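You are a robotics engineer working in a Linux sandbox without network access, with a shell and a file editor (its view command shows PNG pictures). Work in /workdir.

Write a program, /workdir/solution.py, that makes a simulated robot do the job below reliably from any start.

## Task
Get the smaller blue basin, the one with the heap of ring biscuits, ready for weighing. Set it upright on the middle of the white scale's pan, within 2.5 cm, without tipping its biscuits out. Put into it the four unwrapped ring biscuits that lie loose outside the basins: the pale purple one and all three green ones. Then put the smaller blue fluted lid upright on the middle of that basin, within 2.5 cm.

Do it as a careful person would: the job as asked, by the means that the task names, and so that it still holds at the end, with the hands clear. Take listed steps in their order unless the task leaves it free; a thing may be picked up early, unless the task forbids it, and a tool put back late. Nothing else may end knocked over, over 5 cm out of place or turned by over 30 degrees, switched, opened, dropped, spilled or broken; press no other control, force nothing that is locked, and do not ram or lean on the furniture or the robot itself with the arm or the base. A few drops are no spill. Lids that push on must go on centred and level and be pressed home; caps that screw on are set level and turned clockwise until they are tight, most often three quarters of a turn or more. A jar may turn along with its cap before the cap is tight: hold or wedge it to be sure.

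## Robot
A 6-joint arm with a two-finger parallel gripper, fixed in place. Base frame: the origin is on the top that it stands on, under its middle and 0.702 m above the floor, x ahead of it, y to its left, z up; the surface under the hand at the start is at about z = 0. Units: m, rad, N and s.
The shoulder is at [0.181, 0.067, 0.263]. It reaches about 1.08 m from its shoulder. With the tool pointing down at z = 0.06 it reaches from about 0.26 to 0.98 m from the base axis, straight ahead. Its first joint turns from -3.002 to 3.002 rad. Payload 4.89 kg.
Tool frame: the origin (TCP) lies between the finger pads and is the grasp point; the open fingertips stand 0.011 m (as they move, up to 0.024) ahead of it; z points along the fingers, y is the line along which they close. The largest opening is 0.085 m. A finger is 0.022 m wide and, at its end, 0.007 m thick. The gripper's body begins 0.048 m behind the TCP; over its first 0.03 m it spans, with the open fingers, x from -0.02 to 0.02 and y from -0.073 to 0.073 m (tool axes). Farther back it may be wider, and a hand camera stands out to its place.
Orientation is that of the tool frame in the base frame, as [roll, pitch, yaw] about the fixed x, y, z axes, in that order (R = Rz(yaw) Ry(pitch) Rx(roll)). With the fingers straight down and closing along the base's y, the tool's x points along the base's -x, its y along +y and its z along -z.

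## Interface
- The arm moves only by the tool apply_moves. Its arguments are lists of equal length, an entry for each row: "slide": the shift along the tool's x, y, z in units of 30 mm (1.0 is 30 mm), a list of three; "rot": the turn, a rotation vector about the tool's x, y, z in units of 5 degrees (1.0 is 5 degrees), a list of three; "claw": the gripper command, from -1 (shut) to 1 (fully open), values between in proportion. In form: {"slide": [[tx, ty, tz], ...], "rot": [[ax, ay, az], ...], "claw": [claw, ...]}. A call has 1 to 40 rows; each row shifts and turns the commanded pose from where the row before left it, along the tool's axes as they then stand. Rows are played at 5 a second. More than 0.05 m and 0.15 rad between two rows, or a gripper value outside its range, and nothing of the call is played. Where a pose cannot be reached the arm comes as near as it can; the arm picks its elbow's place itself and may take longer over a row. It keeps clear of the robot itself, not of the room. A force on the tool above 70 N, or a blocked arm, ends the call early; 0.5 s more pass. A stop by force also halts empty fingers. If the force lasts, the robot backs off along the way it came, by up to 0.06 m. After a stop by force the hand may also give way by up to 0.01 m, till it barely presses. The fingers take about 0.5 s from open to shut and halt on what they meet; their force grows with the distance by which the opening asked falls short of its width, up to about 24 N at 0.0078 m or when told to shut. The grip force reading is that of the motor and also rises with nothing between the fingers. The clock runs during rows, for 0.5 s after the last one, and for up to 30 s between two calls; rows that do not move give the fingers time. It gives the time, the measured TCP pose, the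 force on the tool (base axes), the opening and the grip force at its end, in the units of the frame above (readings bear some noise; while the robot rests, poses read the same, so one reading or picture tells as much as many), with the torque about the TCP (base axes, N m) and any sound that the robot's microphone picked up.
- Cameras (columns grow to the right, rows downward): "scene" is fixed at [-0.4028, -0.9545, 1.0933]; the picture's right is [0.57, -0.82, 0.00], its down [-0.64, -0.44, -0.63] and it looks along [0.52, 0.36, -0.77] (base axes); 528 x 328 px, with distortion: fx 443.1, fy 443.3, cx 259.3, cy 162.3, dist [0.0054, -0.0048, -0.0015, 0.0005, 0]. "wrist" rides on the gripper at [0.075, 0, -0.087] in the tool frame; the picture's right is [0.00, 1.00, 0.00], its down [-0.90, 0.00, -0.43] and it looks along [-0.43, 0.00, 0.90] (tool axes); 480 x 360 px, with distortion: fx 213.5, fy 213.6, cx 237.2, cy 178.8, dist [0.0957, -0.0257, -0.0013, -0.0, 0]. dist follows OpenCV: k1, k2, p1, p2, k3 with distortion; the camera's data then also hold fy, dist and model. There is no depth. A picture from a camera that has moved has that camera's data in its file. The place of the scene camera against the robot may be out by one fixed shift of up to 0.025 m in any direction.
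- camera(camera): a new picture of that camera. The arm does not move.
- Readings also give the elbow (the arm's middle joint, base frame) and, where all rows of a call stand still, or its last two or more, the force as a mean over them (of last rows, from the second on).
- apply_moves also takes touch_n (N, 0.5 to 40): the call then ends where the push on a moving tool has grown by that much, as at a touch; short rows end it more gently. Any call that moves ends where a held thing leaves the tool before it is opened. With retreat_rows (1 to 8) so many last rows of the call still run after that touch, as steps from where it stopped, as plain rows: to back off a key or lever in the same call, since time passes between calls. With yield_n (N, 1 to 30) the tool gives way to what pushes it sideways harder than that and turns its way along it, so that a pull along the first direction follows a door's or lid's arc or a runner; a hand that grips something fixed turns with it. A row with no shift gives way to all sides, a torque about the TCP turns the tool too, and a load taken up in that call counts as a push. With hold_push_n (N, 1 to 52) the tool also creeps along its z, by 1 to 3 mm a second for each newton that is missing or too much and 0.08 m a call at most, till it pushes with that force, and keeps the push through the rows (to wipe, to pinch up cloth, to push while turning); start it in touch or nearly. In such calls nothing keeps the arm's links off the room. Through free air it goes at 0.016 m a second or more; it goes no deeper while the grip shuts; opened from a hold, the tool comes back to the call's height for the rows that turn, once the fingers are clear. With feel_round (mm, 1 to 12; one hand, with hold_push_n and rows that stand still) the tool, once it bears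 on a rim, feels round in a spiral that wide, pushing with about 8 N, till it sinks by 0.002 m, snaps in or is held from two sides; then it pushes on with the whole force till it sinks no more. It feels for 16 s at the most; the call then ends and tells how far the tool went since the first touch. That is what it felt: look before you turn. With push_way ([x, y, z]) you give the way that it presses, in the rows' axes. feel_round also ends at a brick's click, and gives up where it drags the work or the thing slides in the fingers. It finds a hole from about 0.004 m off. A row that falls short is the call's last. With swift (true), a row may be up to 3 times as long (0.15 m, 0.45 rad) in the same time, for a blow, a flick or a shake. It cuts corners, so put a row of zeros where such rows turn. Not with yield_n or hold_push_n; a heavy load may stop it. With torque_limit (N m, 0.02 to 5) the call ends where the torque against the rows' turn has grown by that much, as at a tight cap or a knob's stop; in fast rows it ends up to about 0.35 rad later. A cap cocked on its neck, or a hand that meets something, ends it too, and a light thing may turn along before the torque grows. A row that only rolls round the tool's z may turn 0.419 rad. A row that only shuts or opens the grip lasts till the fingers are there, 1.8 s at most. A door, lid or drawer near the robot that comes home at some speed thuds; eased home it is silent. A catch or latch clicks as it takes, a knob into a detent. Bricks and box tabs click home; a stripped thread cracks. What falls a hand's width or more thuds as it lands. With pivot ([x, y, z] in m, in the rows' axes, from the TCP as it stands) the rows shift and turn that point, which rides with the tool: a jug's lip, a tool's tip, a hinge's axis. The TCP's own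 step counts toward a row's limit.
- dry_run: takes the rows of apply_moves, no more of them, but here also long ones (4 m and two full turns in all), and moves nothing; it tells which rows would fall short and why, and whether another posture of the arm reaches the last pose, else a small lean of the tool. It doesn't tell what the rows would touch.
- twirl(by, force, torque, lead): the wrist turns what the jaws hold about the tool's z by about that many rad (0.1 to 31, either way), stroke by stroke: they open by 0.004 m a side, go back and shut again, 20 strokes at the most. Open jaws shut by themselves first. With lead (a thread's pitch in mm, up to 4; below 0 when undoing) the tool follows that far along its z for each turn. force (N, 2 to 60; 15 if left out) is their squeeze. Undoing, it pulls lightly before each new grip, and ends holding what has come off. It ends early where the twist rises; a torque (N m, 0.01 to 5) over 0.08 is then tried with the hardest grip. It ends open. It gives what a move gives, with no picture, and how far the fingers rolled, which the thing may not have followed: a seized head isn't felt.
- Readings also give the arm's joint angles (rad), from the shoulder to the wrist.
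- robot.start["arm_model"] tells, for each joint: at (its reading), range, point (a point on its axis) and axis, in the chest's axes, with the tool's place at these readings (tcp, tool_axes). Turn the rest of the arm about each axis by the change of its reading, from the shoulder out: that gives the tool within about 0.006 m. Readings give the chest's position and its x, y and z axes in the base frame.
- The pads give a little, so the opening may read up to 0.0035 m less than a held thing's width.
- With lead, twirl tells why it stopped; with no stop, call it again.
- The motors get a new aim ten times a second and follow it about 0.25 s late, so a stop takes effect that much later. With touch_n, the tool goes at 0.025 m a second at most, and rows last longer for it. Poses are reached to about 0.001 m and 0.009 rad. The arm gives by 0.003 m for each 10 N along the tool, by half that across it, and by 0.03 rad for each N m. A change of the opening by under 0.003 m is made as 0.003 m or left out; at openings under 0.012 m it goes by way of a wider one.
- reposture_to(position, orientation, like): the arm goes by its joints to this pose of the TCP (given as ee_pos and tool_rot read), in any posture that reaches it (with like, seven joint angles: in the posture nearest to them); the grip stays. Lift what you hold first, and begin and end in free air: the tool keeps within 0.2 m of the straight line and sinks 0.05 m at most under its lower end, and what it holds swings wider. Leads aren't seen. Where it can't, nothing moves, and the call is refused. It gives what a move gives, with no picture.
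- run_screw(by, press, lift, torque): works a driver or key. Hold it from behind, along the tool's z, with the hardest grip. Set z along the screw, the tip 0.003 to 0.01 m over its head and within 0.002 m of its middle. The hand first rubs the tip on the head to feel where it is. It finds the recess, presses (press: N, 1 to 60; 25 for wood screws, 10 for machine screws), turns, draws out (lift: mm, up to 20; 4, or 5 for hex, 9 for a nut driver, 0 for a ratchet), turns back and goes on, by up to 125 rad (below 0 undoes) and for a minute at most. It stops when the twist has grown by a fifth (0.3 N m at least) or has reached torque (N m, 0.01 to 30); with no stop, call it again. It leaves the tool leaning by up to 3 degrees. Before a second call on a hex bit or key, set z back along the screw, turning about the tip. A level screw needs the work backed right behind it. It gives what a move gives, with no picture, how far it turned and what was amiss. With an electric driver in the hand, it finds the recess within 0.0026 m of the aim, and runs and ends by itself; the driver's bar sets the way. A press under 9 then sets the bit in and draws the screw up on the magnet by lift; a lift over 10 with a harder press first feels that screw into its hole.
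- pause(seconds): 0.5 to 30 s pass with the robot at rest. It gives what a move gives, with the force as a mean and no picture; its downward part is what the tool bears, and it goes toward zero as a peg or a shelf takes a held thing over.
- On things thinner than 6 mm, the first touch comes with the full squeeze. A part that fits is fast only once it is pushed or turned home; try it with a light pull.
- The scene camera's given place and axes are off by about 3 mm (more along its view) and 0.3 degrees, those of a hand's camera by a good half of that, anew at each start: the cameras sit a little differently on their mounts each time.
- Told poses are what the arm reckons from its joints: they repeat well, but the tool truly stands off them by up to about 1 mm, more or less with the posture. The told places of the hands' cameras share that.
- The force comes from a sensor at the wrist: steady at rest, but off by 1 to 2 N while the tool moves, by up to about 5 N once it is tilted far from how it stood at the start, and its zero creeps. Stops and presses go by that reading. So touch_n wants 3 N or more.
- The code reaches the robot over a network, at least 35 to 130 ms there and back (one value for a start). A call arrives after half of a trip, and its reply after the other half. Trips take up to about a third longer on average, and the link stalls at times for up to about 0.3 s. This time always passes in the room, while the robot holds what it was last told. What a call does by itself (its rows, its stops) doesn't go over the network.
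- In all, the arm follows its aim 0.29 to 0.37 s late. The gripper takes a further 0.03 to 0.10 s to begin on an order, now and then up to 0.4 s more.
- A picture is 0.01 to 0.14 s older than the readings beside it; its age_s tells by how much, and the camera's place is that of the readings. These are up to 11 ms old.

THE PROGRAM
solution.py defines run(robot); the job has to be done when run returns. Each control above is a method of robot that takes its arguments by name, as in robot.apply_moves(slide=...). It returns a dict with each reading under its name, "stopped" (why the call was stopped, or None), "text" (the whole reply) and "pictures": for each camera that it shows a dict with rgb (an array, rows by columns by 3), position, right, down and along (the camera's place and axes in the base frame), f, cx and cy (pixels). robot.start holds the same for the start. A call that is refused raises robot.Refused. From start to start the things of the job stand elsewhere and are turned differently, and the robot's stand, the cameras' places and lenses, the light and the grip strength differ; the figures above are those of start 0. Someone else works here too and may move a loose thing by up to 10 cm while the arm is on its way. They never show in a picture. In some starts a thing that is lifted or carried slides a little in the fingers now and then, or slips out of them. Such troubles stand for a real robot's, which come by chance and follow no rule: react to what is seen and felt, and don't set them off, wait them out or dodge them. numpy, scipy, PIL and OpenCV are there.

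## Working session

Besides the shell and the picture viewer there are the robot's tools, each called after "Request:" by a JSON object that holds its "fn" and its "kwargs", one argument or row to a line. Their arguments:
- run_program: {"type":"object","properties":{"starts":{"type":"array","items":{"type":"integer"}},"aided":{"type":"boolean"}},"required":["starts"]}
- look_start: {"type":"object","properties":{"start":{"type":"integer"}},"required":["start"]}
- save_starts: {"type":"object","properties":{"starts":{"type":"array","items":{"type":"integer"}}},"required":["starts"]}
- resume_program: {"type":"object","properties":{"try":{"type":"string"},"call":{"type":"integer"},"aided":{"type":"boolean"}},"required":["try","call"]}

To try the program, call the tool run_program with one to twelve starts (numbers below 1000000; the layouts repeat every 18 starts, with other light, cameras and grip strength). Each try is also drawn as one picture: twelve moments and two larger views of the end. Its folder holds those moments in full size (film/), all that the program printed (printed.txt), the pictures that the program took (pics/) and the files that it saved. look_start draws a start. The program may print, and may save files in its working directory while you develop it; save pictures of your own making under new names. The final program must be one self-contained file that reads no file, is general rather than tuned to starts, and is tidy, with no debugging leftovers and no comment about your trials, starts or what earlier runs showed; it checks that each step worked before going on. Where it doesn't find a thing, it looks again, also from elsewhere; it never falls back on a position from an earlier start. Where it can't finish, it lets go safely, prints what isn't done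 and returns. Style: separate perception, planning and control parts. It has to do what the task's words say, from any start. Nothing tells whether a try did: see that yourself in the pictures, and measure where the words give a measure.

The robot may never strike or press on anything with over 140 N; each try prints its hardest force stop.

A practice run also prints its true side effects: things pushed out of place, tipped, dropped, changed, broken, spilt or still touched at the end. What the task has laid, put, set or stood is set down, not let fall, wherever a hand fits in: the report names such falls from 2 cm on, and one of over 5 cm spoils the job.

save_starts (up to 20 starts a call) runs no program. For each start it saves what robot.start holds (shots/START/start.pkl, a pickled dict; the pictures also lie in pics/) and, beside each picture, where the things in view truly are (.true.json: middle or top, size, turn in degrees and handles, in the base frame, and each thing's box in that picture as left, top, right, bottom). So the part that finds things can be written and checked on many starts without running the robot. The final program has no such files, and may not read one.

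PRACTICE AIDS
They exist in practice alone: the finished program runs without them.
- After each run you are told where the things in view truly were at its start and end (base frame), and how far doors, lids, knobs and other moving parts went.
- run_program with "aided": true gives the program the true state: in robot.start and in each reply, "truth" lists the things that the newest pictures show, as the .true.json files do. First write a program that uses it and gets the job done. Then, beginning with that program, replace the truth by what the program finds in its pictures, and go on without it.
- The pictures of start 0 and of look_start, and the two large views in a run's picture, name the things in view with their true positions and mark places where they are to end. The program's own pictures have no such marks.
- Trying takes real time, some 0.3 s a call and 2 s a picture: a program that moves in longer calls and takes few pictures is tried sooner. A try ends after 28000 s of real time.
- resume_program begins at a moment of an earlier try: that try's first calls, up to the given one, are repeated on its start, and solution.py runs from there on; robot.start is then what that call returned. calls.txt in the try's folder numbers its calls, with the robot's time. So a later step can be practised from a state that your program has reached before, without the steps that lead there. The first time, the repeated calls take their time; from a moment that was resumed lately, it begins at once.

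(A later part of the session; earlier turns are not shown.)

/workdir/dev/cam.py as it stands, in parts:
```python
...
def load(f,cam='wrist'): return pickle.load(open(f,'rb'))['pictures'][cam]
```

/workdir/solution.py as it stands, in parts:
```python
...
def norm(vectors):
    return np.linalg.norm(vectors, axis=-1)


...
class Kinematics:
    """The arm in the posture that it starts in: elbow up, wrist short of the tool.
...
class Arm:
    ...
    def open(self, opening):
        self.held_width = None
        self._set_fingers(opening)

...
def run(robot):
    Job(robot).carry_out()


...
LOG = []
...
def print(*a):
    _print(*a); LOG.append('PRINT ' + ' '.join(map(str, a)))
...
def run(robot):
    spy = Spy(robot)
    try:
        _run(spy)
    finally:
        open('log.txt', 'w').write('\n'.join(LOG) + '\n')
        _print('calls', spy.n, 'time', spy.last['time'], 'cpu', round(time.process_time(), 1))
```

```bash
cd /workdir && cat > dev/mock.py <<'EOF'
"""kinematic mock: catches crashes and planning dead ends, no physics"""
import sys, os, pickle, json, copy, numpy as np, time
from scipy.spatial.transform import Rotation as Rot
sys.path.insert(0,'/workdir')
import solution as S
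class Refused(Exception): pass
class Mock:
    Refused=Refused
    def __init__(s,k):
        s.start=pickle.load(open(f'/workdir/shots/{k}/start.pkl','rb'))
        s.things=[t for t in json.load(open(f'/workdir/shots/{k}/pics/000_scene.true.json'))['things']]
        s.p=np.array(s.start['ee_pos']); s.R=Rot.from_euler('xyz',s.start['tool_rot']).as_matrix()
        s.gap=.085; s.t=0; s.held=None; s.kin=S.Kinematics(s.start)
    def reading(s,stop=None):
        return dict(time=s.t,ee_pos=s.p.copy(),tool_rot=Rot.from_matrix(s.R).as_euler('xyz'),force=0,wrist_torque=0,finger_gap=s.gap,finger_force=0,stopped=stop,text='')
    def dry_run(s,slide,rot,claw): 
        assert len(slide)<=40
        return dict(text='every row is in reach')
    def apply_moves(s,slide,rot,claw,touch_n=None):
        assert 1<=len(slide)<=40
        want=(claw[-1]+1)*.0425; stop=None
        for sl,ro in zip(slide,rot):
            assert np.linalg.norm(sl)*.03<=.05 and np.linalg.norm(ro)*np.radians(5)<=.15,(sl,ro)
            d=s.R@np.array(sl)*.03; R2=s.R@Rot.from_rotvec(np.array(ro)*np.radians(5)).as_matrix(); s.t+=.2
            if s.held:
                t=s.held; c=s.p+d+R2@s.R.T@(np.array(t['centre'])-s.p); dz=c[2]-t['centre'][2]
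                t['centre']=list(c); t['foot_top_z']=[z+dz for z in t['foot_top_z']]
                M=R2@s.R.T; t['yaw']+=np.degrees(np.arctan2(M[1,0],M[0,0]))
            s.p=s.p+d; s.R=R2
            if touch_n:
                if s.held and s.held['foot_top_z'][0]<={'small serving basin':.043,'small fluted lid':.104}.get(s.held['name'],.06): stop='touch';break
                if not s.held and s.p[2]<.02: stop='touch';break
        s.t+=.6
        if s.held and want>s.gap: s.held=None
        if not s.held:
            if want<s.gap:
                for t in s.things:
                    w={'small serving basin':(.021,.085),'small fluted lid':(.026,.04),'ring biscuit':(t['size'][0]-.001,.025)}.get(t['name'])
                    if w and np.linalg.norm(np.array(t['centre'])-s.p)<w[1] and want<w[0]<s.gap+.001: s.held=t; want=w[0]; break
            s.gap=want
        return s.reading(stop)
    def camera(s,camera):
        p=copy.deepcopy(s.start['pictures'][camera])
        if camera=='wrist':
            R0=Rot.from_euler('xyz',s.start['tool_rot']).as_matrix(); M=s.R@R0.T
            p['position']=s.p+M@(p['position']-s.start['ee_pos'])
            for a in ('right','down','along'): p[a]=M@p[a]
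            p['rgb']=np.zeros_like(p['rgb'])
        th=[t for t in s.things if t['name']!='ring biscuit' or t['centre'][2]<.0145 and not any(b['name']=='small serving basin' and 0 for b in s.things)]
        return dict(pictures={camera:p},truth=copy.deepcopy(th))
os.makedirs('/tmp/mock',exist_ok=True); os.chdir('/tmp/mock')
for k in map(int,sys.argv[1:]):
    m=Mock(k); b=[t for t in m.things if t['name']=='small serving basin'][0]
    m.things=[t for t in m.things if t['name']!='ring biscuit' or np.linalg.norm(np.subtract(t['centre'],b['centre'])[:2])>.085]
    S.LOG.clear(); print('start',k); S.run(m); os.replace('log.txt',f'log{k}.txt')
EOF
time python3 dev/mock.py 0 7 12 && cut -c1-170 /tmp/mock/log0.txt | head -150
```

```text
start 0
The job is done.
calls 186 time 200.5999999999977 cpu 5.8
start 7
The job is done.
calls 181 time 199.59999999999766 cpu 10.5
start 12
The job is done.
calls 186 time 202.79999999999762 cpu 15.3
1 picture scene ['survey', '_look_at_scene', 'picture']
   locate scale pan (0.0s): [ 0.16  -0.8    0.043] yaw 16.0 tilt 0.0 err [0. 0. 0.] dyaw 0.0
   locate basin (0.0s): [ 0.379 -0.406  0.   ] yaw 135.0 tilt 0.0 err [0. 0. 0.] dyaw 0.0
   locate lid (0.0s): [ 0.335 -0.73   0.006] yaw 132.0 tilt 0.0 err [0. 0. 0.] dyaw 0.0
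   rings (0.0s): p [ 0.578 -0.38   0.   ] 0.00, g [ 0.674 -0.535  0.   ] 0.00, g [ 0.187 -0.581  0.006] 0.00, g [ 0.478 -0.485  0.   ] 0.00
3 t=1.4 _survey>survey>follow rows=4 p=[0.4386, -0.4058, 0.4] rpy=[180.0, 0.0, 180.0] F=0 T=0 gap=0.085 sq=0  
5 t=4.4 _scan>reach>follow rows=12 p=[0.1853, -0.7432, 0.4419] rpy=[180.0, -12.0, -143.0] F=0 T=0 gap=0.085 sq=0  
6 picture wrist ['find', '_scan', 'picture']
7 t=6.0 _scan>go>follow rows=5 p=[0.2215, -0.7911, 0.4419] rpy=[-180.0, -12.0, -143.0] F=0 T=0 gap=0.085 sq=0  
8 picture wrist ['find', '_scan', 'picture']
   rings (0.0s): p [ 0.578 -0.38   0.   ] 0.00, g [ 0.674 -0.535  0.   ] 0.00, g [ 0.187 -0.581  0.006] 0.00, g [ 0.478 -0.485  0.   ] 0.00
   locate scale pan (0.0s): [ 0.16  -0.8    0.043] yaw 16.0 tilt 0.0 err [0. 0. 0.] dyaw 0.0
10 t=8.0 _scan>reach>follow rows=7 p=[0.3965, -0.7389, 0.3989] rpy=[-180.0, -12.0, -159.0] F=0 T=0 gap=0.085 sq=0  
11 picture wrist ['_map_around', '_scan', 'picture']
12 t=9.6 _scan>go>follow rows=5 p=[0.3754, -0.6827, 0.3989] rpy=[180.0, -12.0, -159.0] F=0 T=0 gap=0.085 sq=0  
13 picture wrist ['_map_around', '_scan', 'picture']
   rings (0.0s): p [ 0.578 -0.38   0.   ] 0.00, g [ 0.674 -0.535  0.   ] 0.00, g [ 0.187 -0.581  0.006] 0.00, g [ 0.478 -0.485  0.   ] 0.00
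15 t=11.4 _scan>reach>follow rows=6 p=[0.2466, -0.5987, 0.3989] rpy=[-180.0, -12.0, -168.0] F=0 T=0 gap=0.085 sq=0  
16 picture wrist ['_map_around', '_scan', 'picture']
17 t=13.0 _scan>go>follow rows=5 p=[0.2338, -0.5401, 0.3989] rpy=[-180.0, -12.0, -168.0] F=0 T=0 gap=0.085 sq=0  
18 picture wrist ['_map_around', '_scan', 'picture']
   rings (0.0s): p [ 0.578 -0.38   0.   ] 0.00, g [ 0.674 -0.535  0.   ] 0.00, g [ 0.187 -0.581  0.006] 0.00, g [ 0.478 -0.485  0.   ] 0.00
20 t=15.2 _scan>reach>follow rows=8 p=[0.4372, -0.428, 0.3989] rpy=[180.0, -12.0, -172.0] F=0 T=0 gap=0.085 sq=0  
21 picture wrist ['_map_around', '_scan', 'picture']
22 t=16.8 _scan>go>follow rows=5 p=[0.4286, -0.3686, 0.3989] rpy=[-180.0, -12.0, -172.0] F=0 T=0 gap=0.085 sq=0  
23 picture wrist ['_map_around', '_scan', 'picture']
   rings (0.0s): p [ 0.578 -0.38   0.   ] 0.00, g [ 0.674 -0.535  0.   ] 0.00, g [ 0.187 -0.581  0.006] 0.00, g [ 0.478 -0.485  0.   ] 0.00
25 t=18.8 _scan>reach>follow rows=7 p=[0.6289, -0.4158, 0.3989] rpy=[180.0, -12.0, 174.0] F=0 T=0 gap=0.085 sq=0  
26 picture wrist ['_map_around', '_scan', 'picture']
27 t=20.4 _scan>go>follow rows=5 p=[0.6354, -0.3561, 0.3989] rpy=[-180.0, -12.0, 174.0] F=0 T=0 gap=0.085 sq=0  
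28 picture wrist ['_map_around', '_scan', 'picture']
   rings (0.0s): p [ 0.578 -0.38   0.   ] 0.00, g [ 0.674 -0.535  0.   ] 0.00, g [ 0.187 -0.581  0.006] 0.00, g [ 0.478 -0.485  0.   ] 0.00
30 t=22.8 _scan>reach>follow rows=9 p=[0.6809, -0.5012, 0.4099] rpy=[180.0, -2.0, 139.0] F=0 T=0 gap=0.085 sq=0  
31 picture wrist ['_map_around', '_scan', 'picture']
32 t=24.4 _scan>go>follow rows=5 p=[0.6415, -0.5465, 0.4099] rpy=[-180.0, -2.0, 139.0] F=0 T=0 gap=0.085 sq=0  
33 picture wrist ['_map_around', '_scan', 'picture']
   rings (0.0s): p [ 0.578 -0.38   0.   ] 0.00, g [ 0.674 -0.535  0.   ] 0.00, g [ 0.187 -0.581  0.006] 0.00, g [ 0.478 -0.485  0.   ] 0.00
35 t=27.0 _scan>reach>follow rows=10 p=[0.429, -0.436, 0.1689] rpy=[180.0, -12.0, 128.0] F=0 T=0 gap=0.085 sq=0  
36 picture wrist ['find', '_scan', 'picture']
37 t=28.4 _scan>go>follow rows=4 p=[0.3963, -0.4617, 0.1689] rpy=[180.0, -12.0, 128.0] F=0 T=0 gap=0.085 sq=0  
38 picture wrist ['find', '_scan', 'picture']
   locate basin (0.0s): [ 0.379 -0.406  0.   ] yaw 135.0 tilt 0.0 err [0. 0. 0.] dyaw 0.0
39 t=29.4 _set_basin_on_scale>open rows=2 p=[0.3963, -0.4617, 0.1689] rpy=[180.0, -12.0, 128.0] F=0 T=0 gap=0.042 sq=0  
41 t=32.8 _set_basin_on_scale>reach>follow rows=14 p=[0.4337, -0.4607, 0.1198] rpy=[-172.0, -0.0, 45.0] F=0 T=0 gap=0.042 sq=0  
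42 picture wrist ['_take', 'glance', 'picture']
   locate basin (0.0s): [ 0.379 -0.406  0.   ] yaw 135.0 tilt 0.0 err [0. 0. 0.] dyaw 0.0
43 t=34.2 _take>go>follow rows=4 p=[0.4306, -0.4576, 0.0902] rpy=[-172.0, 0.0, 45.0] F=0 T=0 gap=0.042 sq=0  
44 t=36.4 _set_basin_on_scale>_take>feel_toward rows=8 p=[0.4274, -0.4544, 0.0605] rpy=[-172.0, 0.0, 45.0] F=0 T=0 gap=0.042 sq=0  
45 t=37.4 _set_basin_on_scale>_take>grip_firmly rows=2 p=[0.4274, -0.4544, 0.0605] rpy=[-172.0, 0.0, 45.0] F=0 T=0 gap=0.021 sq=0  
46 t=39.0 _set_basin_on_scale>go>follow rows=5 p=[0.4274, -0.4544, 0.0885] rpy=[-172.0, 0.0, 45.0] F=0 T=0 gap=0.021 sq=0  
48 t=43.8 _set_basin_on_scale>reach>follow rows=21 p=[0.2258, -0.7811, 0.1315] rpy=[-172.0, -0.0, 106.0] F=0 T=0 gap=0.021 sq=0  
49 t=45.2 _set_down>go>follow rows=4 p=[0.2258, -0.7811, 0.1175] rpy=[-171.0, 0.0, 106.0] F=0 T=0 gap=0.021 sq=0  
50 t=47.0 _set_basin_on_scale>_set_down>feel_toward rows=11 p=[0.2258, -0.7811, 0.1033] rpy=[-172.0, 0.0, 106.0] F=0 T=0 gap=0.021 sq=0 touch 
51 t=48.0 _set_basin_on_scale>_set_down>open rows=2 p=[0.2258, -0.7811, 0.1033] rpy=[-172.0, 0.0, 106.0] F=0 T=0 gap=0.042 sq=0  
52 t=49.6 _set_down>go>follow rows=5 p=[0.2344, -0.7787, 0.1627] rpy=[-172.0, 0.0, 106.0] F=0 T=0 gap=0.042 sq=0  
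54 t=51.2 _scan>reach>follow rows=5 p=[0.1836, -0.8208, 0.2227] rpy=[180.0, -2.0, 97.0] F=0 T=0 gap=0.042 sq=0  
55 picture wrist ['find', '_scan', 'picture']
56 t=52.6 _scan>go>follow rows=4 p=[0.1423, -0.826, 0.2227] rpy=[-180.0, -2.0, 97.0] F=0 T=0 gap=0.042 sq=0  
57 picture wrist ['find', '_scan', 'picture']
   locate basin (0.0s): [ 0.16   -0.8     0.0428] yaw -164.0 tilt 0.0 err [0. 0. 0.] dyaw 0.0
59 t=56.4 _scan>reach>follow rows=16 p=[0.5809, -0.4382, 0.1689] rpy=[180.0, -12.0, 114.0] F=0 T=0 gap=0.042 sq=0  
60 picture wrist ['_check_ring', '_scan', 'picture']
61 t=57.8 _scan>go>follow rows=4 p=[0.619, -0.4215, 0.1689] rpy=[180.0, -12.0, 114.0] F=0 T=0 gap=0.042 sq=0  
62 picture wrist ['_check_ring', '_scan', 'picture']
   rings (0.0s): p [ 0.578 -0.38   0.   ] 0.00, g [ 0.674 -0.535  0.   ] 0.00, g [ 0.187 -0.581  0.006] 0.00, g [ 0.478 -0.485  0.   ] 0.00
63 t=58.8 _add_ring>_take_ring>open rows=2 p=[0.619, -0.4215, 0.1689] rpy=[180.0, -12.0, 114.0] F=0 T=0 gap=0.055999999999999994 sq=0  
65 t=60.6 _take_ring>reach>follow rows=6 p=[0.578, -0.38, 0.0756] rpy=[-180.0, 0.0, 120.0] F=0 T=0 gap=0.055999999999999994 sq=0  
66 picture wrist ['_take_ring', 'glance_at_ring', 'picture']
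   rings (0.0s): p [ 0.578 -0.38   0.   ] 0.00, g [ 0.674 -0.535  0.   ] 0.00, g [ 0.187 -0.581  0.006] 0.00, g [ 0.478 -0.485  0.   ] 0.00
67 t=62.0 _take_ring>go>follow rows=4 p=[0.578, -0.38, 0.0436] rpy=[180.0, -0.0, 120.0] F=0 T=0 gap=0.055999999999999994 sq=0  
68 t=64.8 _add_ring>_take_ring>feel_toward rows=13 p=[0.578, -0.38, 0.0182] rpy=[-180.0, 0.0, 120.0] F=0 T=0 gap=0.055999999999999994 sq=0 touch 
69 t=66.2 _take_ring>go>follow rows=4 p=[0.578, -0.38, 0.0241] rpy=[-180.0, 0.0, 120.0] F=0 T=0 gap=0.055999999999999994 sq=0  
70 t=67.2 _add_ring>_take_ring>grip_gently rows=2 p=[0.578, -0.38, 0.0241] rpy=[-180.0, 0.0, 120.0] F=0 T=0 gap=0.033 sq=0  
71 t=68.2 _add_ring>_take_ring>grip_gently rows=2 p=[0.578, -0.38, 0.0241] rpy=[-180.0, 0.0, 120.0] F=0 T=0 gap=0.033 sq=0  
72 t=69.8 _take_ring>go>follow rows=5 p=[0.578, -0.38, 0.0521] rpy=[-180.0, 0.0, 120.0] F=0 T=0 gap=0.033 sq=0  
74 t=75.4 _lay_ring_in_basin>reach>follow rows=25 p=[0.1628, -0.8096, 0.1564] rpy=[-180.0, -0.0, 16.0] F=0 T=0 gap=0.033 sq=0  
75 picture wrist ['_lay_ring_in_basin', 'glance', 'picture']
   locate basin (0.0s): [ 0.16   -0.8     0.0428] yaw -164.0 tilt 0.0 err [0. 0. 0.] dyaw 0.0
76 t=77.2 _lay_ring_in_basin>go>follow rows=6 p=[0.1628, -0.8096, 0.0934] rpy=[180.0, 0.0, 16.0] F=0 T=0 gap=0.033 sq=0  
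77 t=78.8 _add_ring>_lay_ring_in_basin>feel_toward rows=16 p=[0.1628, -0.8096, 0.0841] rpy=[180.0, 0.0, 16.0] F=0 T=0 gap=0.033 sq=0 touch 
78 t=79.8 _add_ring>_lay_ring_in_basin>open rows=2 p=[0.1628, -0.8096, 0.0841] rpy=[180.0, 0.0, 16.0] F=0 T=0 gap=0.041 sq=0  
79 t=81.4 _lay_ring_in_basin>go>follow rows=5 p=[0.1628, -0.8096, 0.1564] rpy=[180.0, 0.0, 16.0] F=0 T=0 gap=0.041 sq=0  
81 t=83.4 _scan>reach>follow rows=7 p=[0.1291, -0.8494, 0.2117] rpy=[180.0, -12.0, 37.0] F=0 T=0 gap=0.041 sq=0  
82 picture wrist ['find', '_scan', 'picture']
83 t=84.8 _scan>go>follow rows=4 p=[0.104, -0.8163, 0.2117] rpy=[180.0, -12.0, 37.0] F=0 T=0 gap=0.041 sq=0  
84 picture wrist ['find', '_scan', 'picture']
   locate basin (0.0s): [ 0.16   -0.8     0.0428] yaw -164.0 tilt 0.0 err [0. 0. 0.] dyaw 0.0
86 t=88.6 _scan>reach>follow rows=16 p=[0.6225, -0.5624, 0.1689] rpy=[180.0, -12.0, 49.0] F=0 T=0 gap=0.041 sq=0  
87 picture wrist ['_check_ring', '_scan', 'picture']
88 t=90.0 _scan>go>follow rows=4 p=[0.6539, -0.5897, 0.1689] rpy=[-180.0, -12.0, 49.0] F=0 T=0 gap=0.041 sq=0  
89 picture wrist ['_check_ring', '_scan', 'picture']
   rings (0.0s): g [ 0.674 -0.535  0.   ] 0.00, g [ 0.187 -0.581  0.006] 0.00, g [ 0.478 -0.485  0.   ] 0.00
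90 t=91.0 _add_ring>_take_ring>open rows=2 p=[0.6539, -0.5897, 0.1689] rpy=[-180.0, -12.0, 49.0] F=0 T=0 gap=0.055999999999999994 sq=0  
92 t=92.8 _take_ring>reach>follow rows=6 p=[0.674, -0.535, 0.0756] rpy=[180.0, 0.0, 60.0] F=0 T=0 gap=0.055999999999999994 sq=0  
93 picture wrist ['_take_ring', 'glance_at_ring', 'picture']
   rings (0.0s): g [ 0.674 -0.535  0.   ] 0.00, g [ 0.187 -0.581  0.006] 0.00, g [ 0.478 -0.485  0.   ] 0.00
94 t=94.2 _take_ring>go>follow rows=4 p=[0.674, -0.535, 0.0436] rpy=[180.0, 0.0, 60.0] F=0 T=0 gap=0.055999999999999994 sq=0  
95 t=97.0 _add_ring>_take_ring>feel_toward rows=13 p=[0.674, -0.535, 0.0182] rpy=[180.0, 0.0, 60.0] F=0 T=0 gap=0.055999999999999994 sq=0 touch 
96 t=98.4 _take_ring>go>follow rows=4 p=[0.674, -0.535, 0.0241] rpy=[180.0, 0.0, 60.0] F=0 T=0 gap=0.055999999999999994 sq=0  
97 t=99.4 _add_ring>_take_ring>grip_gently rows=2 p=[0.674, -0.535, 0.0241] rpy=[180.0, 0.0, 60.0] F=0 T=0 gap=0.036 sq=0  
98 t=101.0 _take_ring>go>follow rows=5 p=[0.674, -0.535, 0.0521] rpy=[180.0, 0.0, 60.0] F=0 T=0 gap=0.036 sq=0  
100 t=106.4 _lay_ring_in_basin>reach>follow rows=24 p=[0.1628, -0.8096, 0.1564] rpy=[180.0, 0.0, 16.0] F=0 T=0 gap=0.036 sq=0  
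101 picture wrist ['_lay_ring_in_basin', 'glance', 'picture']
   locate basin (0.0s): [ 0.16   -0.8     0.0428] yaw -164.0 tilt 0.0 err [0. 0. 0.] dyaw 0.0
102 t=108.2 _lay_ring_in_basin>go>follow rows=6 p=[0.1628, -0.8096, 0.0934] rpy=[180.0, 0.0, 16.0] F=0 T=0 gap=0.036 sq=0  
103 t=109.8 _add_ring>_lay_ring_in_basin>feel_toward rows=16 p=[0.1628, -0.8096, 0.0841] rpy=[180.0, 0.0, 16.0] F=0 T=0 gap=0.036 sq=0 touch 
104 t=110.8 _add_ring>_lay_ring_in_basin>open rows=2 p=[0.1628, -0.8096, 0.0841] rpy=[180.0, 0.0, 16.0] F=0 T=0 gap=0.044 sq=0  
105 t=112.4 _lay_ring_in_basin>go>follow rows=5 p=[0.1628, -0.8096, 0.1564] rpy=[-180.0, 0.0, 16.0] F=0 T=0 gap=0.044 sq=0  
107 t=114.4 _scan>reach>follow rows=7 p=[0.1291, -0.8494, 0.2117] rpy=[180.0, -12.0, 37.0] F=0 T=0 gap=0.044 sq=0  
108 picture wrist ['find', '_scan', 'picture']
109 t=115.8 _scan>go>follow rows=4 p=[0.104, -0.8163, 0.2117] rpy=[180.0, -12.0, 37.0] F=0 T=0 gap=0.044 sq=0  
110 picture wrist ['find', '_scan', 'picture']
   locate basin (0.0s): [ 0.16   -0.8     0.0428] yaw -164.0 tilt 0.0 err [0. 0. 0.] dyaw 0.0
112 t=117.8 _scan>reach>follow rows=7 p=[0.1608, -0.633, 0.1749] rpy=[180.0, -12.0, 42.0] F=0 T=0 gap=0.044 sq=0  
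113 picture wrist ['_check_ring', '_scan', 'picture']
114 t=119.2 _scan>go>follow rows=4 p=[0.1327, -0.6023, 0.1749] rpy=[-180.0, -12.0, 42.0] F=0 T=0 gap=0.044 sq=0  
115 picture wrist ['_check_ring', '_scan', 'picture']
   rings (0.0s): g [ 0.187 -0.581  0.006] 0.00, g [ 0.478 -0.485  0.   ] 0.00
116 t=120.2 _add_ring>_take_ring>open rows=2 p=[0.1327, -0.6023, 0.1749] rpy=[-180.0, -12.0, 42.0] F=0 T=0 gap=0.055999999999999994 sq=0  
118 t=121.8 _take_ring>reach>follow rows=5 p=[0.187, -0.581, 0.0816] rpy=[180.0, 0.0, 45.0] F=0 T=0 gap=0.055999999999999994 sq=0  
119 picture wrist ['_take_ring', 'glance_at_ring', 'picture']
   rings (0.0s): g [ 0.187 -0.581  0.006] 0.00, g [ 0.478 -0.485  0.   ] 0.00
120 t=123.2 _take_ring>go>follow rows=4 p=[0.187, -0.581, 0.0496] rpy=[180.0, 0.0, 45.0] F=0 T=0 gap=0.055999999999999994 sq=0  
121 t=126.4 _add_ring>_take_ring>feel_toward rows=13 p=[0.187, -0.581, 0.0196] rpy=[180.0, 0.0, 45.0] F=0 T=0 gap=0.055999999999999994 sq=0 touch 
122 t=127.8 _take_ring>go>follow rows=4 p=[0.187, -0.581, 0.0255] rpy=[180.0, 0.0, 45.0] F=0 T=0 gap=0.055999999999999994 sq=0  
123 t=128.8 _add_ring>_take_ring>grip_gently rows=2 p=[0.187, -0.581, 0.0255] rpy=[180.0, 0.0, 45.0] F=0 T=0 gap=0.036 sq=0  
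124 t=130.4 _take_ring>go>follow rows=5 p=[0.187, -0.581, 0.0535] rpy=[180.0, 0.0, 45.0] F=0 T=0 gap=0.036 sq=0  
126 t=133.8 _lay_ring_in_basin>reach>follow rows=14 p=[0.1628, -0.8096, 0.1564] rpy=[180.0, 0.0, 16.0] F=0 T=0 gap=0.036 sq=0  
127 picture wrist ['_lay_ring_in_basin', 'glance', 'picture']
   locate basin (0.0s): [ 0.16   -0.8     0.0428] yaw -164.0 tilt 0.0 err [0. 0. 0.] dyaw 0.0
128 t=135.6 _lay_ring_in_basin>go>follow rows=6 p=[0.1628, -0.8096, 0.0934] rpy=[180.0, 0.0, 16.0] F=0 T=0 gap=0.036 sq=0  
129 t=137.8 _add_ring>_lay_ring_in_basin>feel_toward rows=16 p=[0.1628, -0.8096, 0.0784] rpy=[180.0, 0.0, 16.0] F=0 T=0 gap=0.036 sq=0 touch 
130 t=138.8 _add_ring>_lay_ring_in_basin>open rows=2 p=[0.1628, -0.8096, 0.0784] rpy=[180.0, 0.0, 16.0] F=0 T=0 gap=0.044 sq=0  
131 t=140.4 _lay_ring_in_basin>go>follow rows=5 p=[0.1628, -0.8096, 0.1564] rpy=[-180.0, 0.0, 16.0] F=0 T=0 gap=0.044 sq=0  
133 t=142.4 _scan>reach>follow rows=7 p=[0.1291, -0.8494, 0.2117] rpy=[180.0, -12.0, 37.0] F=0 T=0 gap=0.044 sq=0  
134 picture wrist ['find', '_scan', 'picture']
135 t=143.8 _scan>go>follow rows=4 p=[0.104, -0.8163, 0.2117] rpy=[180.0, -12.0, 37.0] F=0 T=0 gap=0.044 sq=0  
136 picture wrist ['find', '_scan', 'picture']
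   locate basin (0.0s): [ 0.16   -0.8     0.0428] yaw -164.0 tilt 0.0 err [0. 0. 0.] dyaw 0.0
138 t=147.0 _scan>reach>follow rows=13 p=[0.4503, -0.5363, 0.1689] rpy=[180.0, -12.0, 41.0] F=0 T=0 gap=0.044 sq=0  
139 picture wrist ['_check_ring', '_scan', 'picture']
140 t=148.4 _scan>go>follow rows=4 p=[0.4232, -0.5048, 0.1689] rpy=[180.0, -12.0, 41.0] F=0 T=0 gap=0.044 sq=0  
141 picture wrist ['_check_ring', '_scan', 'picture']
   rings (0.0s): g [ 0.478 -0.485  0.   ] 0.00
142 t=149.4 _add_ring>_take_ring>open rows=2 p=[0.4232, -0.5048, 0.1689] rpy=[180.0, -12.0, 41.0] F=0 T=0 gap=0.055999999999999994 sq=0  
144 t=151.2 _take_ring>reach>follow rows=6 p=[0.478, -0.485, 0.0756] rpy=[-180.0, 0.0, 45.0] F=0 T=0 gap=0.055999999999999994 sq=0  
145 picture wrist ['_take_ring', 'glance_at_ring', 'picture']
   rings (0.0s): g [ 0.478 -0.485  0.   ] 0.00
146 t=152.6 _take_ring>go>follow rows=4 p=[0.478, -0.485, 0.0436] rpy=[180.0, 0.0, 45.0] F=0 T=0 gap=0.055999999999999994 sq=0  
147 t=155.4 _add_ring>_take_ring>feel_toward rows=13 p=[0.478, -0.485, 0.0182] rpy=[180.0, 0.0, 45.0] F=0 T=0 gap=0.055999999999999994 sq=0 touch 
real	0m15.231s
user	0m13.231s
sys	0m2.174s
```

Request:
{"fn": "run_program", "kwargs": {
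  "starts": [0,17,12],
  "aided": true
}}

```text
start 0: the program ran to its end; ended at 233 s after 186 calls; force stops 0; side effects: none; picture: runs/008_start0/film.png
truly, at the start (base frame, m): small serving basin middle [0.379, -0.406, 0.034], turned 135.0 degrees; scale pan top [0.16, -0.8, 0.043], turned 16.0 degrees; ring biscuit middle [0.578, -0.38, 0.007], turned -92.0 degrees; ring biscuit middle [0.674, -0.535, 0.008], turned -13.0 degrees; ring biscuit middle [0.187, -0.581, 0.014], turned 149.0 degrees; ring biscuit middle [0.478, -0.485, 0.008], turned 17.0 degrees; small fluted lid middle [0.335, -0.73, 0.028], turned 132.0 degrees; ring biscuit middle [0.42, -0.403, 0.025], turned 81.0 degrees; ring biscuit middle [0.376, -0.429, 0.03], turned 149.0 degrees; ring biscuit middle [0.394, -0.415, 0.017], turned -118.0 degrees; ring biscuit middle [0.349, -0.404, 0.026], turned -145.0 degrees; ring biscuit middle [0.428, -0.388, 0.011], turned 129.0 degrees; ring biscuit middle [0.369, -0.397, 0.011], turned -74.0 degrees; ring biscuit middle [0.361, -0.452, 0.011], turned -28.0 degrees; ring biscuit middle [0.317, -0.427, 0.019], turned -38.0 degrees; ring biscuit middle [0.335, -0.412, 0.011], turned 32.0 degrees
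truly, at the end (base frame, m): small serving basin middle [0.16, -0.802, 0.077], turned -164.0 degrees; small fluted lid middle [0.16, -0.802, 0.125], turned -164.0 degrees; digital scale middle [0.164, -0.815, 0.024], turned 16.0 degrees; scale power key middle [0.135, -0.902, 0.033], slid to -0.0 (shut 0.0, open 0.002); wallet flap middle [0.009, -0.807, 0.026], turned to -0.0 degrees (shut 0.0, open 175.0); rubber scrap middle [0.165, -0.637, 0.008], turned 135.0 degrees; paper receipt middle [0.007, -0.777, 0.019], its own corners [[0.048, -0.759, 0.019], [0.017, -0.733, 0.019], [-0.035, -0.795, 0.019], [-0.004, -0.82, 0.019]], 100% lying open; leather wallet middle [0.005, -0.81, 0.013], turned 132.0 degrees; ring biscuit packet middle [0.034, -0.925, 0.015], turned 144.0 degrees; ring biscuit packet middle [0.045, -0.965, 0.026], turned -171.0 degrees; phone neck holder middle [0.175, -1.073, 0.015], turned 135.0 degrees; ring biscuit packet middle [-0.016, -0.927, 0.023], turned -172.0 degrees; four-ring packet middle [0.408, -0.62, 0.012], turned 131.0 degrees; full carrier bag middle [0.518, -0.65, 0.029], turned 123.0 degrees; ring biscuit packet middle [-0.001, -1.092, 0.015], turned 149.0 degrees
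truly, parts that move: scale tare key slides from 0 (shut) to 2 (open) mm: -0 at the start, -0 to -0 on the way, -0 at the end; scale power key slides from 0 (shut) to 2 (open) mm: -0 at the start, -0 to -0 on the way, -0 at the end; wallet flap turns from 0 (shut) to 175 (open) degrees: -0 at the start, -0 to -0 on the way, -0 at the end
The job is done.
calls 186 time 232.5 cpu 9.0

start 17: the program ran to its end; ended at 384 s after 301 calls; force stops 0; side effects: none; picture: runs/008_start17/film.png
truly, at the start (base frame, m): small serving basin middle [0.414, -0.442, 0.034], turned 135.0 degrees; scale pan top [0.195, -0.836, 0.043], turned 16.0 degrees; ring biscuit middle [0.526, -0.502, 0.007], turned 136.0 degrees; ring biscuit middle [0.687, -0.593, 0.008], turned 130.0 degrees; ring biscuit middle [0.004, -0.689, 0.014], turned 103.0 degrees; ring biscuit middle [0.472, -0.569, 0.008], turned -54.0 degrees; small fluted lid middle [0.371, -0.766, 0.028], turned 132.0 degrees; ring biscuit middle [0.455, -0.439, 0.025], turned 81.0 degrees; ring biscuit middle [0.464, -0.424, 0.011], turned 129.0 degrees; ring biscuit middle [0.412, -0.465, 0.03], turned 149.0 degrees; ring biscuit middle [0.43, -0.45, 0.017], turned -118.0 degrees; ring biscuit middle [0.384, -0.439, 0.026], turned -145.0 degrees; ring biscuit middle [0.404, -0.433, 0.011], turned -74.0 degrees; ring biscuit middle [0.37, -0.448, 0.011], turned 32.0 degrees; ring biscuit middle [0.396, -0.488, 0.011], turned -28.0 degrees; ring biscuit middle [0.352, -0.462, 0.019], turned -38.0 degrees
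truly, at the end (base frame, m): small serving basin middle [0.194, -0.836, 0.077], turned -164.0 degrees; scale pan top [0.195, -0.837, 0.043], turned 16.0 degrees; ring biscuit middle [0.221, -0.804, 0.056], turned 46.0 degrees; ring biscuit middle [0.21, -0.853, 0.068], turned 104.0 degrees; ring biscuit middle [0.196, -0.801, 0.07], turned 56.0 degrees; ring biscuit middle [0.173, -0.833, 0.068], turned -84.0 degrees; small fluted lid middle [0.381, -0.775, 0.028], turned 125.0 degrees; four-ring packet middle [0.444, -0.644, 0.011], turned 144.0 degrees; full carrier bag middle [0.556, -0.684, 0.029], turned 123.0 degrees; scale tare key middle [0.27, -0.91, 0.033], slid to -0.0 (shut 0.0, open 0.002); ring biscuit middle [0.191, -0.818, 0.053], turned -94.0 degrees; ring biscuit middle [0.2, -0.854, 0.053], turned -123.0 degrees; ring biscuit middle [0.181, -0.78, 0.053], turned 172.0 degrees; ring biscuit middle [0.212, -0.889, 0.053], turned 31.0 degrees; digital scale middle [0.199, -0.852, 0.024], turned 16.0 degrees; ring biscuit middle [0.157, -0.807, 0.053], turned 171.0 degrees
truly, parts that move: wallet flap turns from 0 (shut) to 175 (open) degrees: -0 at the start, -0 to -0 on the way, -0 at the end; scale tare key slides from 0 (shut) to 2 (open) mm: -0 at the start, -0 to -0 on the way, -0 at the end; scale power key slides from 0 (shut) to 2 (open) mm: -0 at the start, -0 to -0 on the way, -0 at the end
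Looking again, as what was held slipped out of the fingers.
Looking again, as there is no clear way for the arm.
Looking again, as the fingers met something on their way to the lid.
Looking again, as the fingers met something on their way to the lid.
Looking again, as the fingers met something on their way to the lid.
Looking again, as the fingers met something on their way to the lid.
Looking again, as there is no clear way for the arm.
Looking again, as there is no clear way for the arm.
Stopped, as a step failed too often. Not done: put the lid on the basin.
calls 301 time 383.6 cpu 15.8

start 12: the program ran to its end; ended at 268 s after 225 calls; force stops 0; side effects: scale was pushed out of place; packet pink was pushed out of place; packet pink was pushed out of place; picture: runs/008_start12/film.png
truly, at the start (base frame, m): small serving basin middle [0.379, -0.406, 0.034], turned 135.0 degrees; scale pan top [0.16, -0.8, 0.043], turned 16.0 degrees; ring biscuit middle [0.573, -0.364, 0.007], turned 44.0 degrees; ring biscuit middle [0.667, -0.753, 0.008], turned 114.0 degrees; ring biscuit middle [0.21, -0.497, 0.014], turned -89.0 degrees; ring biscuit middle [0.521, -0.462, 0.008], turned -122.0 degrees; small fluted lid middle [0.335, -0.73, 0.028], turned 132.0 degrees; ring biscuit middle [0.376, -0.429, 0.03], turned 149.0 degrees; ring biscuit middle [0.42, -0.403, 0.025], turned 81.0 degrees; ring biscuit middle [0.394, -0.415, 0.017], turned -118.0 degrees; ring biscuit middle [0.349, -0.404, 0.026], turned -145.0 degrees; ring biscuit middle [0.428, -0.388, 0.011], turned 129.0 degrees; ring biscuit middle [0.361, -0.452, 0.011], turned -28.0 degrees; ring biscuit middle [0.369, -0.397, 0.011], turned -74.0 degrees; ring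 biscuit middle [0.317, -0.427, 0.019], turned -38.0 degrees; ring biscuit middle [0.335, -0.412, 0.011], turned 32.0 degrees
truly, at the end (base frame, m): small serving basin middle [0.154, -0.802, 0.077], turned -164.0 degrees; ring biscuit middle [0.2, -0.849, 0.068], turned 149.0 degrees; ring biscuit middle [0.182, -0.853, 0.082], turned -58.0 degrees; ring biscuit middle [0.189, -0.821, 0.085], turned -104.0 degrees; small fluted lid middle [0.335, -0.73, 0.028], turned 132.0 degrees; full carrier bag middle [0.515, -0.652, 0.029], turned 123.0 degrees; four-ring packet middle [0.406, -0.622, 0.012], turned 128.0 degrees; ring biscuit middle [0.204, -0.809, 0.064], turned 132.0 degrees; ring biscuit middle [0.178, -0.812, 0.067], turned -61.0 degrees; rubber scrap middle [0.165, -0.637, 0.008], turned 135.0 degrees; digital scale middle [0.116, -0.865, 0.024], turned 15.0 degrees; sample packet middle [0.732, -0.81, 0.009], turned 155.0 degrees; lid middle [0.778, -0.665, 0.059], turned -135.0 degrees; food box middle [0.778, -0.665, 0.03], turned -135.0 degrees
truly, parts that move: scale tare key slides from 0 (shut) to 2 (open) mm: -0 at the start, -0 to -0 on the way, -0 at the end; scale power key slides from 0 (shut) to 2 (open) mm: -0 at the start, -0 to -0 on the way, -0 at the end
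Looking again, as there is no clear way for the arm.
Looking again, as there is no clear way for the arm.
Looking again, as there is no clear way for the arm.
Looking again, as there is no clear way for the arm.
Looking again, as there is no clear way for the arm.
Looking again, as there is no clear way for the arm.
Looking again, as there is no clear way for the arm.
Stopped, as a step failed too often. Not done: put the lid on the basin.
calls 225 time 267.8 cpu 12.4
```

```bash
cd /workdir && cut -c1-230 runs/008_start12/log.txt | grep -v "rings (" | sed -n 28,75p
```

```text
31 picture wrist ['_map_around', '_scan', 'picture']
32 t=27.9 _scan>go>follow rows=5 p=[0.4781, -0.7125, 0.4394] rpy=[-180.0, 18.0, 159.0] F=[-0.1, -0.2, -0.5] T=[0.03, -0.02, 0.0] gap=0.0851 sq=0.1  
33 picture wrist ['_map_around', '_scan', 'picture']
35 t=29.9 _scan>reach>follow rows=5 p=[0.5323, -0.7181, 0.4574] rpy=[180.0, 27.0, 166.0] F=[-0.4, -1.3, -0.4] T=[0.17, -0.04, 0.09] gap=0.0851 sq=0.1  
36 picture wrist ['_map_around', '_scan', 'picture']
37 t=31.6 _scan>go>follow rows=5 p=[0.5473, -0.6602, 0.4568] rpy=[-180.0, 27.0, 166.0] F=[-0.9, -1.1, -0.6] T=[0.15, -0.13, 0.09] gap=0.0851 sq=0.1  
38 picture wrist ['_map_around', '_scan', 'picture']
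40 t=34.8 _scan>reach>follow rows=11 p=[0.4235, -0.4454, 0.1687] rpy=[180.0, -12.0, 158.0] F=[-0.4, 0.0, 0.4] T=[-0.02, -0.08, 0.0] gap=0.0851 sq=0.0  
41 picture wrist ['find', '_scan', 'picture']
42 t=36.4 _scan>go>follow rows=4 p=[0.4377, -0.4073, 0.169] rpy=[180.0, -12.0, 158.0] F=[-0.2, -0.2, 0.2] T=[0.01, -0.05, -0.02] gap=0.0851 sq=0.0  
43 picture wrist ['find', '_scan', 'picture']
   locate basin (0.0s): [ 0.379 -0.406  0.   ] yaw 135.0 tilt 0.0 err [0. 0. 0.] dyaw 0.0
44 t=37.9 _run_code>_set_basin_on_scale>open rows=2 p=[0.4377, -0.4072, 0.1688] rpy=[-180.0, -13.0, 158.0] F=[-0.3, 0.1, 0.2] T=[-0.04, -0.06, 0.0] gap=0.0425 sq=0.0  
46 t=42.7 _set_basin_on_scale>reach>follow rows=20 p=[0.3241, -0.3513, 0.1194] rpy=[171.0, 0.0, 45.0] F=[0.7, 0.0, -0.6] T=[0.0, 0.09, -0.02] gap=0.0425 sq=0.0  
47 picture wrist ['_take', 'glance', 'picture']
   locate basin (0.0s): [ 0.379 -0.406  0.   ] yaw 135.0 tilt 0.0 err [0. 0. 0.] dyaw 0.0
48 t=44.2 _take>go>follow rows=4 p=[0.3275, -0.3547, 0.0903] rpy=[171.0, 0.0, 45.0] F=[-0.3, -0.5, -0.6] T=[0.06, -0.05, 0.02] gap=0.0425 sq=0.0  
49 t=46.5 _set_basin_on_scale>_take>feel_toward rows=8 p=[0.3304, -0.3572, 0.0607] rpy=[171.0, 0.0, 45.0] F=[-0.3, -0.2, -0.2] T=[0.02, -0.05, 0.02] gap=0.0425 sq=0.0  
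50 t=47.8 _set_basin_on_scale>_take>grip_firmly rows=2 p=[0.3304, -0.3572, 0.0607] rpy=[171.0, 0.0, 45.0] F=[-0.1, -0.6, -0.4] T=[-0.05, -0.12, 0.01] gap=0.0211 sq=24.6  
51 t=49.4 _set_basin_on_scale>go>follow rows=5 p=[0.331, -0.3574, 0.0885] rpy=[172.0, 0.0, 45.0] F=[-0.4, 0.1, -1.7] T=[0.03, 0.0, 0.0] gap=0.0211 sq=24.8  
53 t=56.8 _set_basin_on_scale>reach>follow rows=28 p=[0.0947, -0.8196, 0.1332] rpy=[171.0, 1.0, 106.0] F=[0.5, -0.1, 3.5] T=[0.24, -0.42, 0.12] gap=0.0185 sq=22.4  
54 t=58.3 _set_down>go>follow rows=4 p=[0.0944, -0.8186, 0.1171] rpy=[172.0, 0.0, 106.0] F=[-0.6, -1.1, 3.6] T=[0.13, -0.41, 0.0] gap=0.0207 sq=20.0  
55 t=61.4 _set_basin_on_scale>_set_down>feel_toward rows=11 p=[0.0931, -0.8188, 0.0935] rpy=[172.0, -1.0, 106.0] F=[-1.1, -1.0, 0.1] T=[0.16, -0.13, 0.03] gap=0.0211 sq=17.3 stopped in row 11: the force on the tool changed by as m
56 t=62.6 _set_basin_on_scale>_set_down>open rows=2 p=[0.0934, -0.8188, 0.0935] rpy=[172.0, -1.0, 106.0] F=[-0.7, -1.1, -0.2] T=[0.15, -0.1, 0.02] gap=0.0422 sq=0.1  
57 t=64.3 _set_down>go>follow rows=5 p=[0.0861, -0.8216, 0.1528] rpy=[172.0, -1.0, 106.0] F=[-0.2, -1.0, -0.3] T=[0.14, -0.03, 0.0] gap=0.0422 sq=0.1  
59 t=66.2 _scan>reach>follow rows=5 p=[0.1411, -0.8252, 0.2122] rpy=[-180.0, -3.0, 97.0] F=[-0.2, -0.6, -0.4] T=[0.06, -0.02, 0.0] gap=0.0422 sq=0.1  
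60 picture wrist ['find', '_scan', 'picture']
61 t=67.7 _scan>go>follow rows=4 p=[0.1817, -0.8203, 0.2122] rpy=[-180.0, -2.0, 97.0] F=[-0.2, -0.7, 0.1] T=[0.09, -0.03, -0.01] gap=0.0422 sq=0.0  
62 picture wrist ['find', '_scan', 'picture']
   locate basin (0.0s): [ 0.154 -0.802  0.042] yaw -164.0 tilt 0.0 err [0. 0. 0.] dyaw 0.0
64 t=71.7 _scan>reach>follow rows=15 p=[0.5453, -0.4149, 0.1694] rpy=[180.0, -13.0, 85.0] F=[-0.6, -1.6, 0.3] T=[0.2, -0.1, 0.01] gap=0.0422 sq=0.2  
65 picture wrist ['_check_ring', '_scan', 'picture']
66 t=73.2 _scan>go>follow rows=4 p=[0.5885, -0.42, 0.1694] rpy=[180.0, -13.0, 85.0] F=[-0.8, -1.0, 0.3] T=[0.12, -0.13, -0.01] gap=0.0422 sq=0.1  
67 picture wrist ['_check_ring', '_scan', 'picture']
68 t=74.7 _add_ring>_take_ring>open rows=2 p=[0.5885, -0.42, 0.1693] rpy=[180.0, -13.0, 85.0] F=[-0.7, -1.2, 0.5] T=[0.13, -0.12, -0.01] gap=0.0559 sq=0.1  
70 t=76.8 _take_ring>reach>follow rows=6 p=[0.5728, -0.3645, 0.0756] rpy=[-180.0, 0.0, 90.0] F=[-0.2, 0.1, -0.1] T=[-0.02, -0.03, 0.02] gap=0.0559 sq=0.0  
71 picture wrist ['_take_ring', 'glance_at_ring', 'picture']
72 t=78.3 _take_ring>go>follow rows=4 p=[0.5724, -0.3633, 0.0432] rpy=[180.0, -0.0, 90.0] F=[-0.2, 0.2, -0.4] T=[-0.04, -0.03, 0.01] gap=0.0559 sq=0.1  
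73 t=81.2 _add_ring>_take_ring>feel_toward rows=12 p=[0.5725, -0.3645, 0.0202] rpy=[180.0, 0.0, 90.0] F=[0.3, 0.2, -0.1] T=[0.0, 0.03, 0.0] gap=0.0559 sq=0.1 stopped in row 12: the force on the tool changed by as much as was asked
74 t=82.7 _take_ring>go>follow rows=4 p=[0.5728, -0.3646, 0.0257] rpy=[-180.0, 0.0, 90.0] F=[0.1, 0.2, -0.3] T=[-0.03, 0.01, -0.01] gap=0.0559 sq=0.0  
75 t=84.0 _add_ring>_take_ring>grip_gently rows=2 p=[0.5728, -0.3646, 0.0257] rpy=[-180.0, 0.0, 90.0] F=[0.1, -0.2, -0.7] T=[0.01, 0.02, -0.01] gap=0.0329 sq=0.1  
76 t=85.0 _add_ring>_take_ring>grip_gently rows=2 p=[0.5728, -0.3646, 0.0257] rpy=[-180.0, 0.0, 90.0] F=[0.2, -0.4, -0.1] T=[0.06, 0.02, -0.01] gap=0.0329 sq=9.2  
77 t=86.7 _take_ring>go>follow rows=5 p=[0.5724, -0.3643, 0.0541] rpy=[-180.0, 0.0, 90.0] F=[0.3, -0.1, -0.9] T=[0.01, 0.04, -0.02] gap=0.0329 sq=9.4  
79 t=94.0 _lay_ring_in_basin>reach>follow rows=31 p=[0.1835, -0.8052, 0.1545] rpy=[180.0, 0.0, 16.0] F=[-0.1, -0.4, -0.5] T=[0.05, -0.02, 0.01] gap=0.0329 sq=9.2  
80 picture wrist ['_lay_ring_in_basin', 'glance', 'picture']
   locate basin (0.0s): [ 0.154 -0.802  0.042] yaw -164.0 tilt 0.0 err [0. 0. 0.] dyaw 0.0
81 t=95.5 _lay_ring_in_basin>go>follow rows=4 p=[0.1826, -0.804, 0.1224] rpy=[180.0, -0.0, 16.0] F=[-0.4, -0.2, -0.6] T=[0.02, -0.05, 0.01] gap=0.0329 sq=8.4  
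82 t=98.6 _add_ring>_lay_ring_in_basin>feel_toward rows=16 p=[0.1826, -0.8043, 0.104] rpy=[180.0, -0.0, 16.0] F=[0.2, 0.1, 0.5] T=[-0.02, 0.04, 0.02] gap=0.0329 sq=9.1 stopped in row 13: the force on the tool changed by as much as
```

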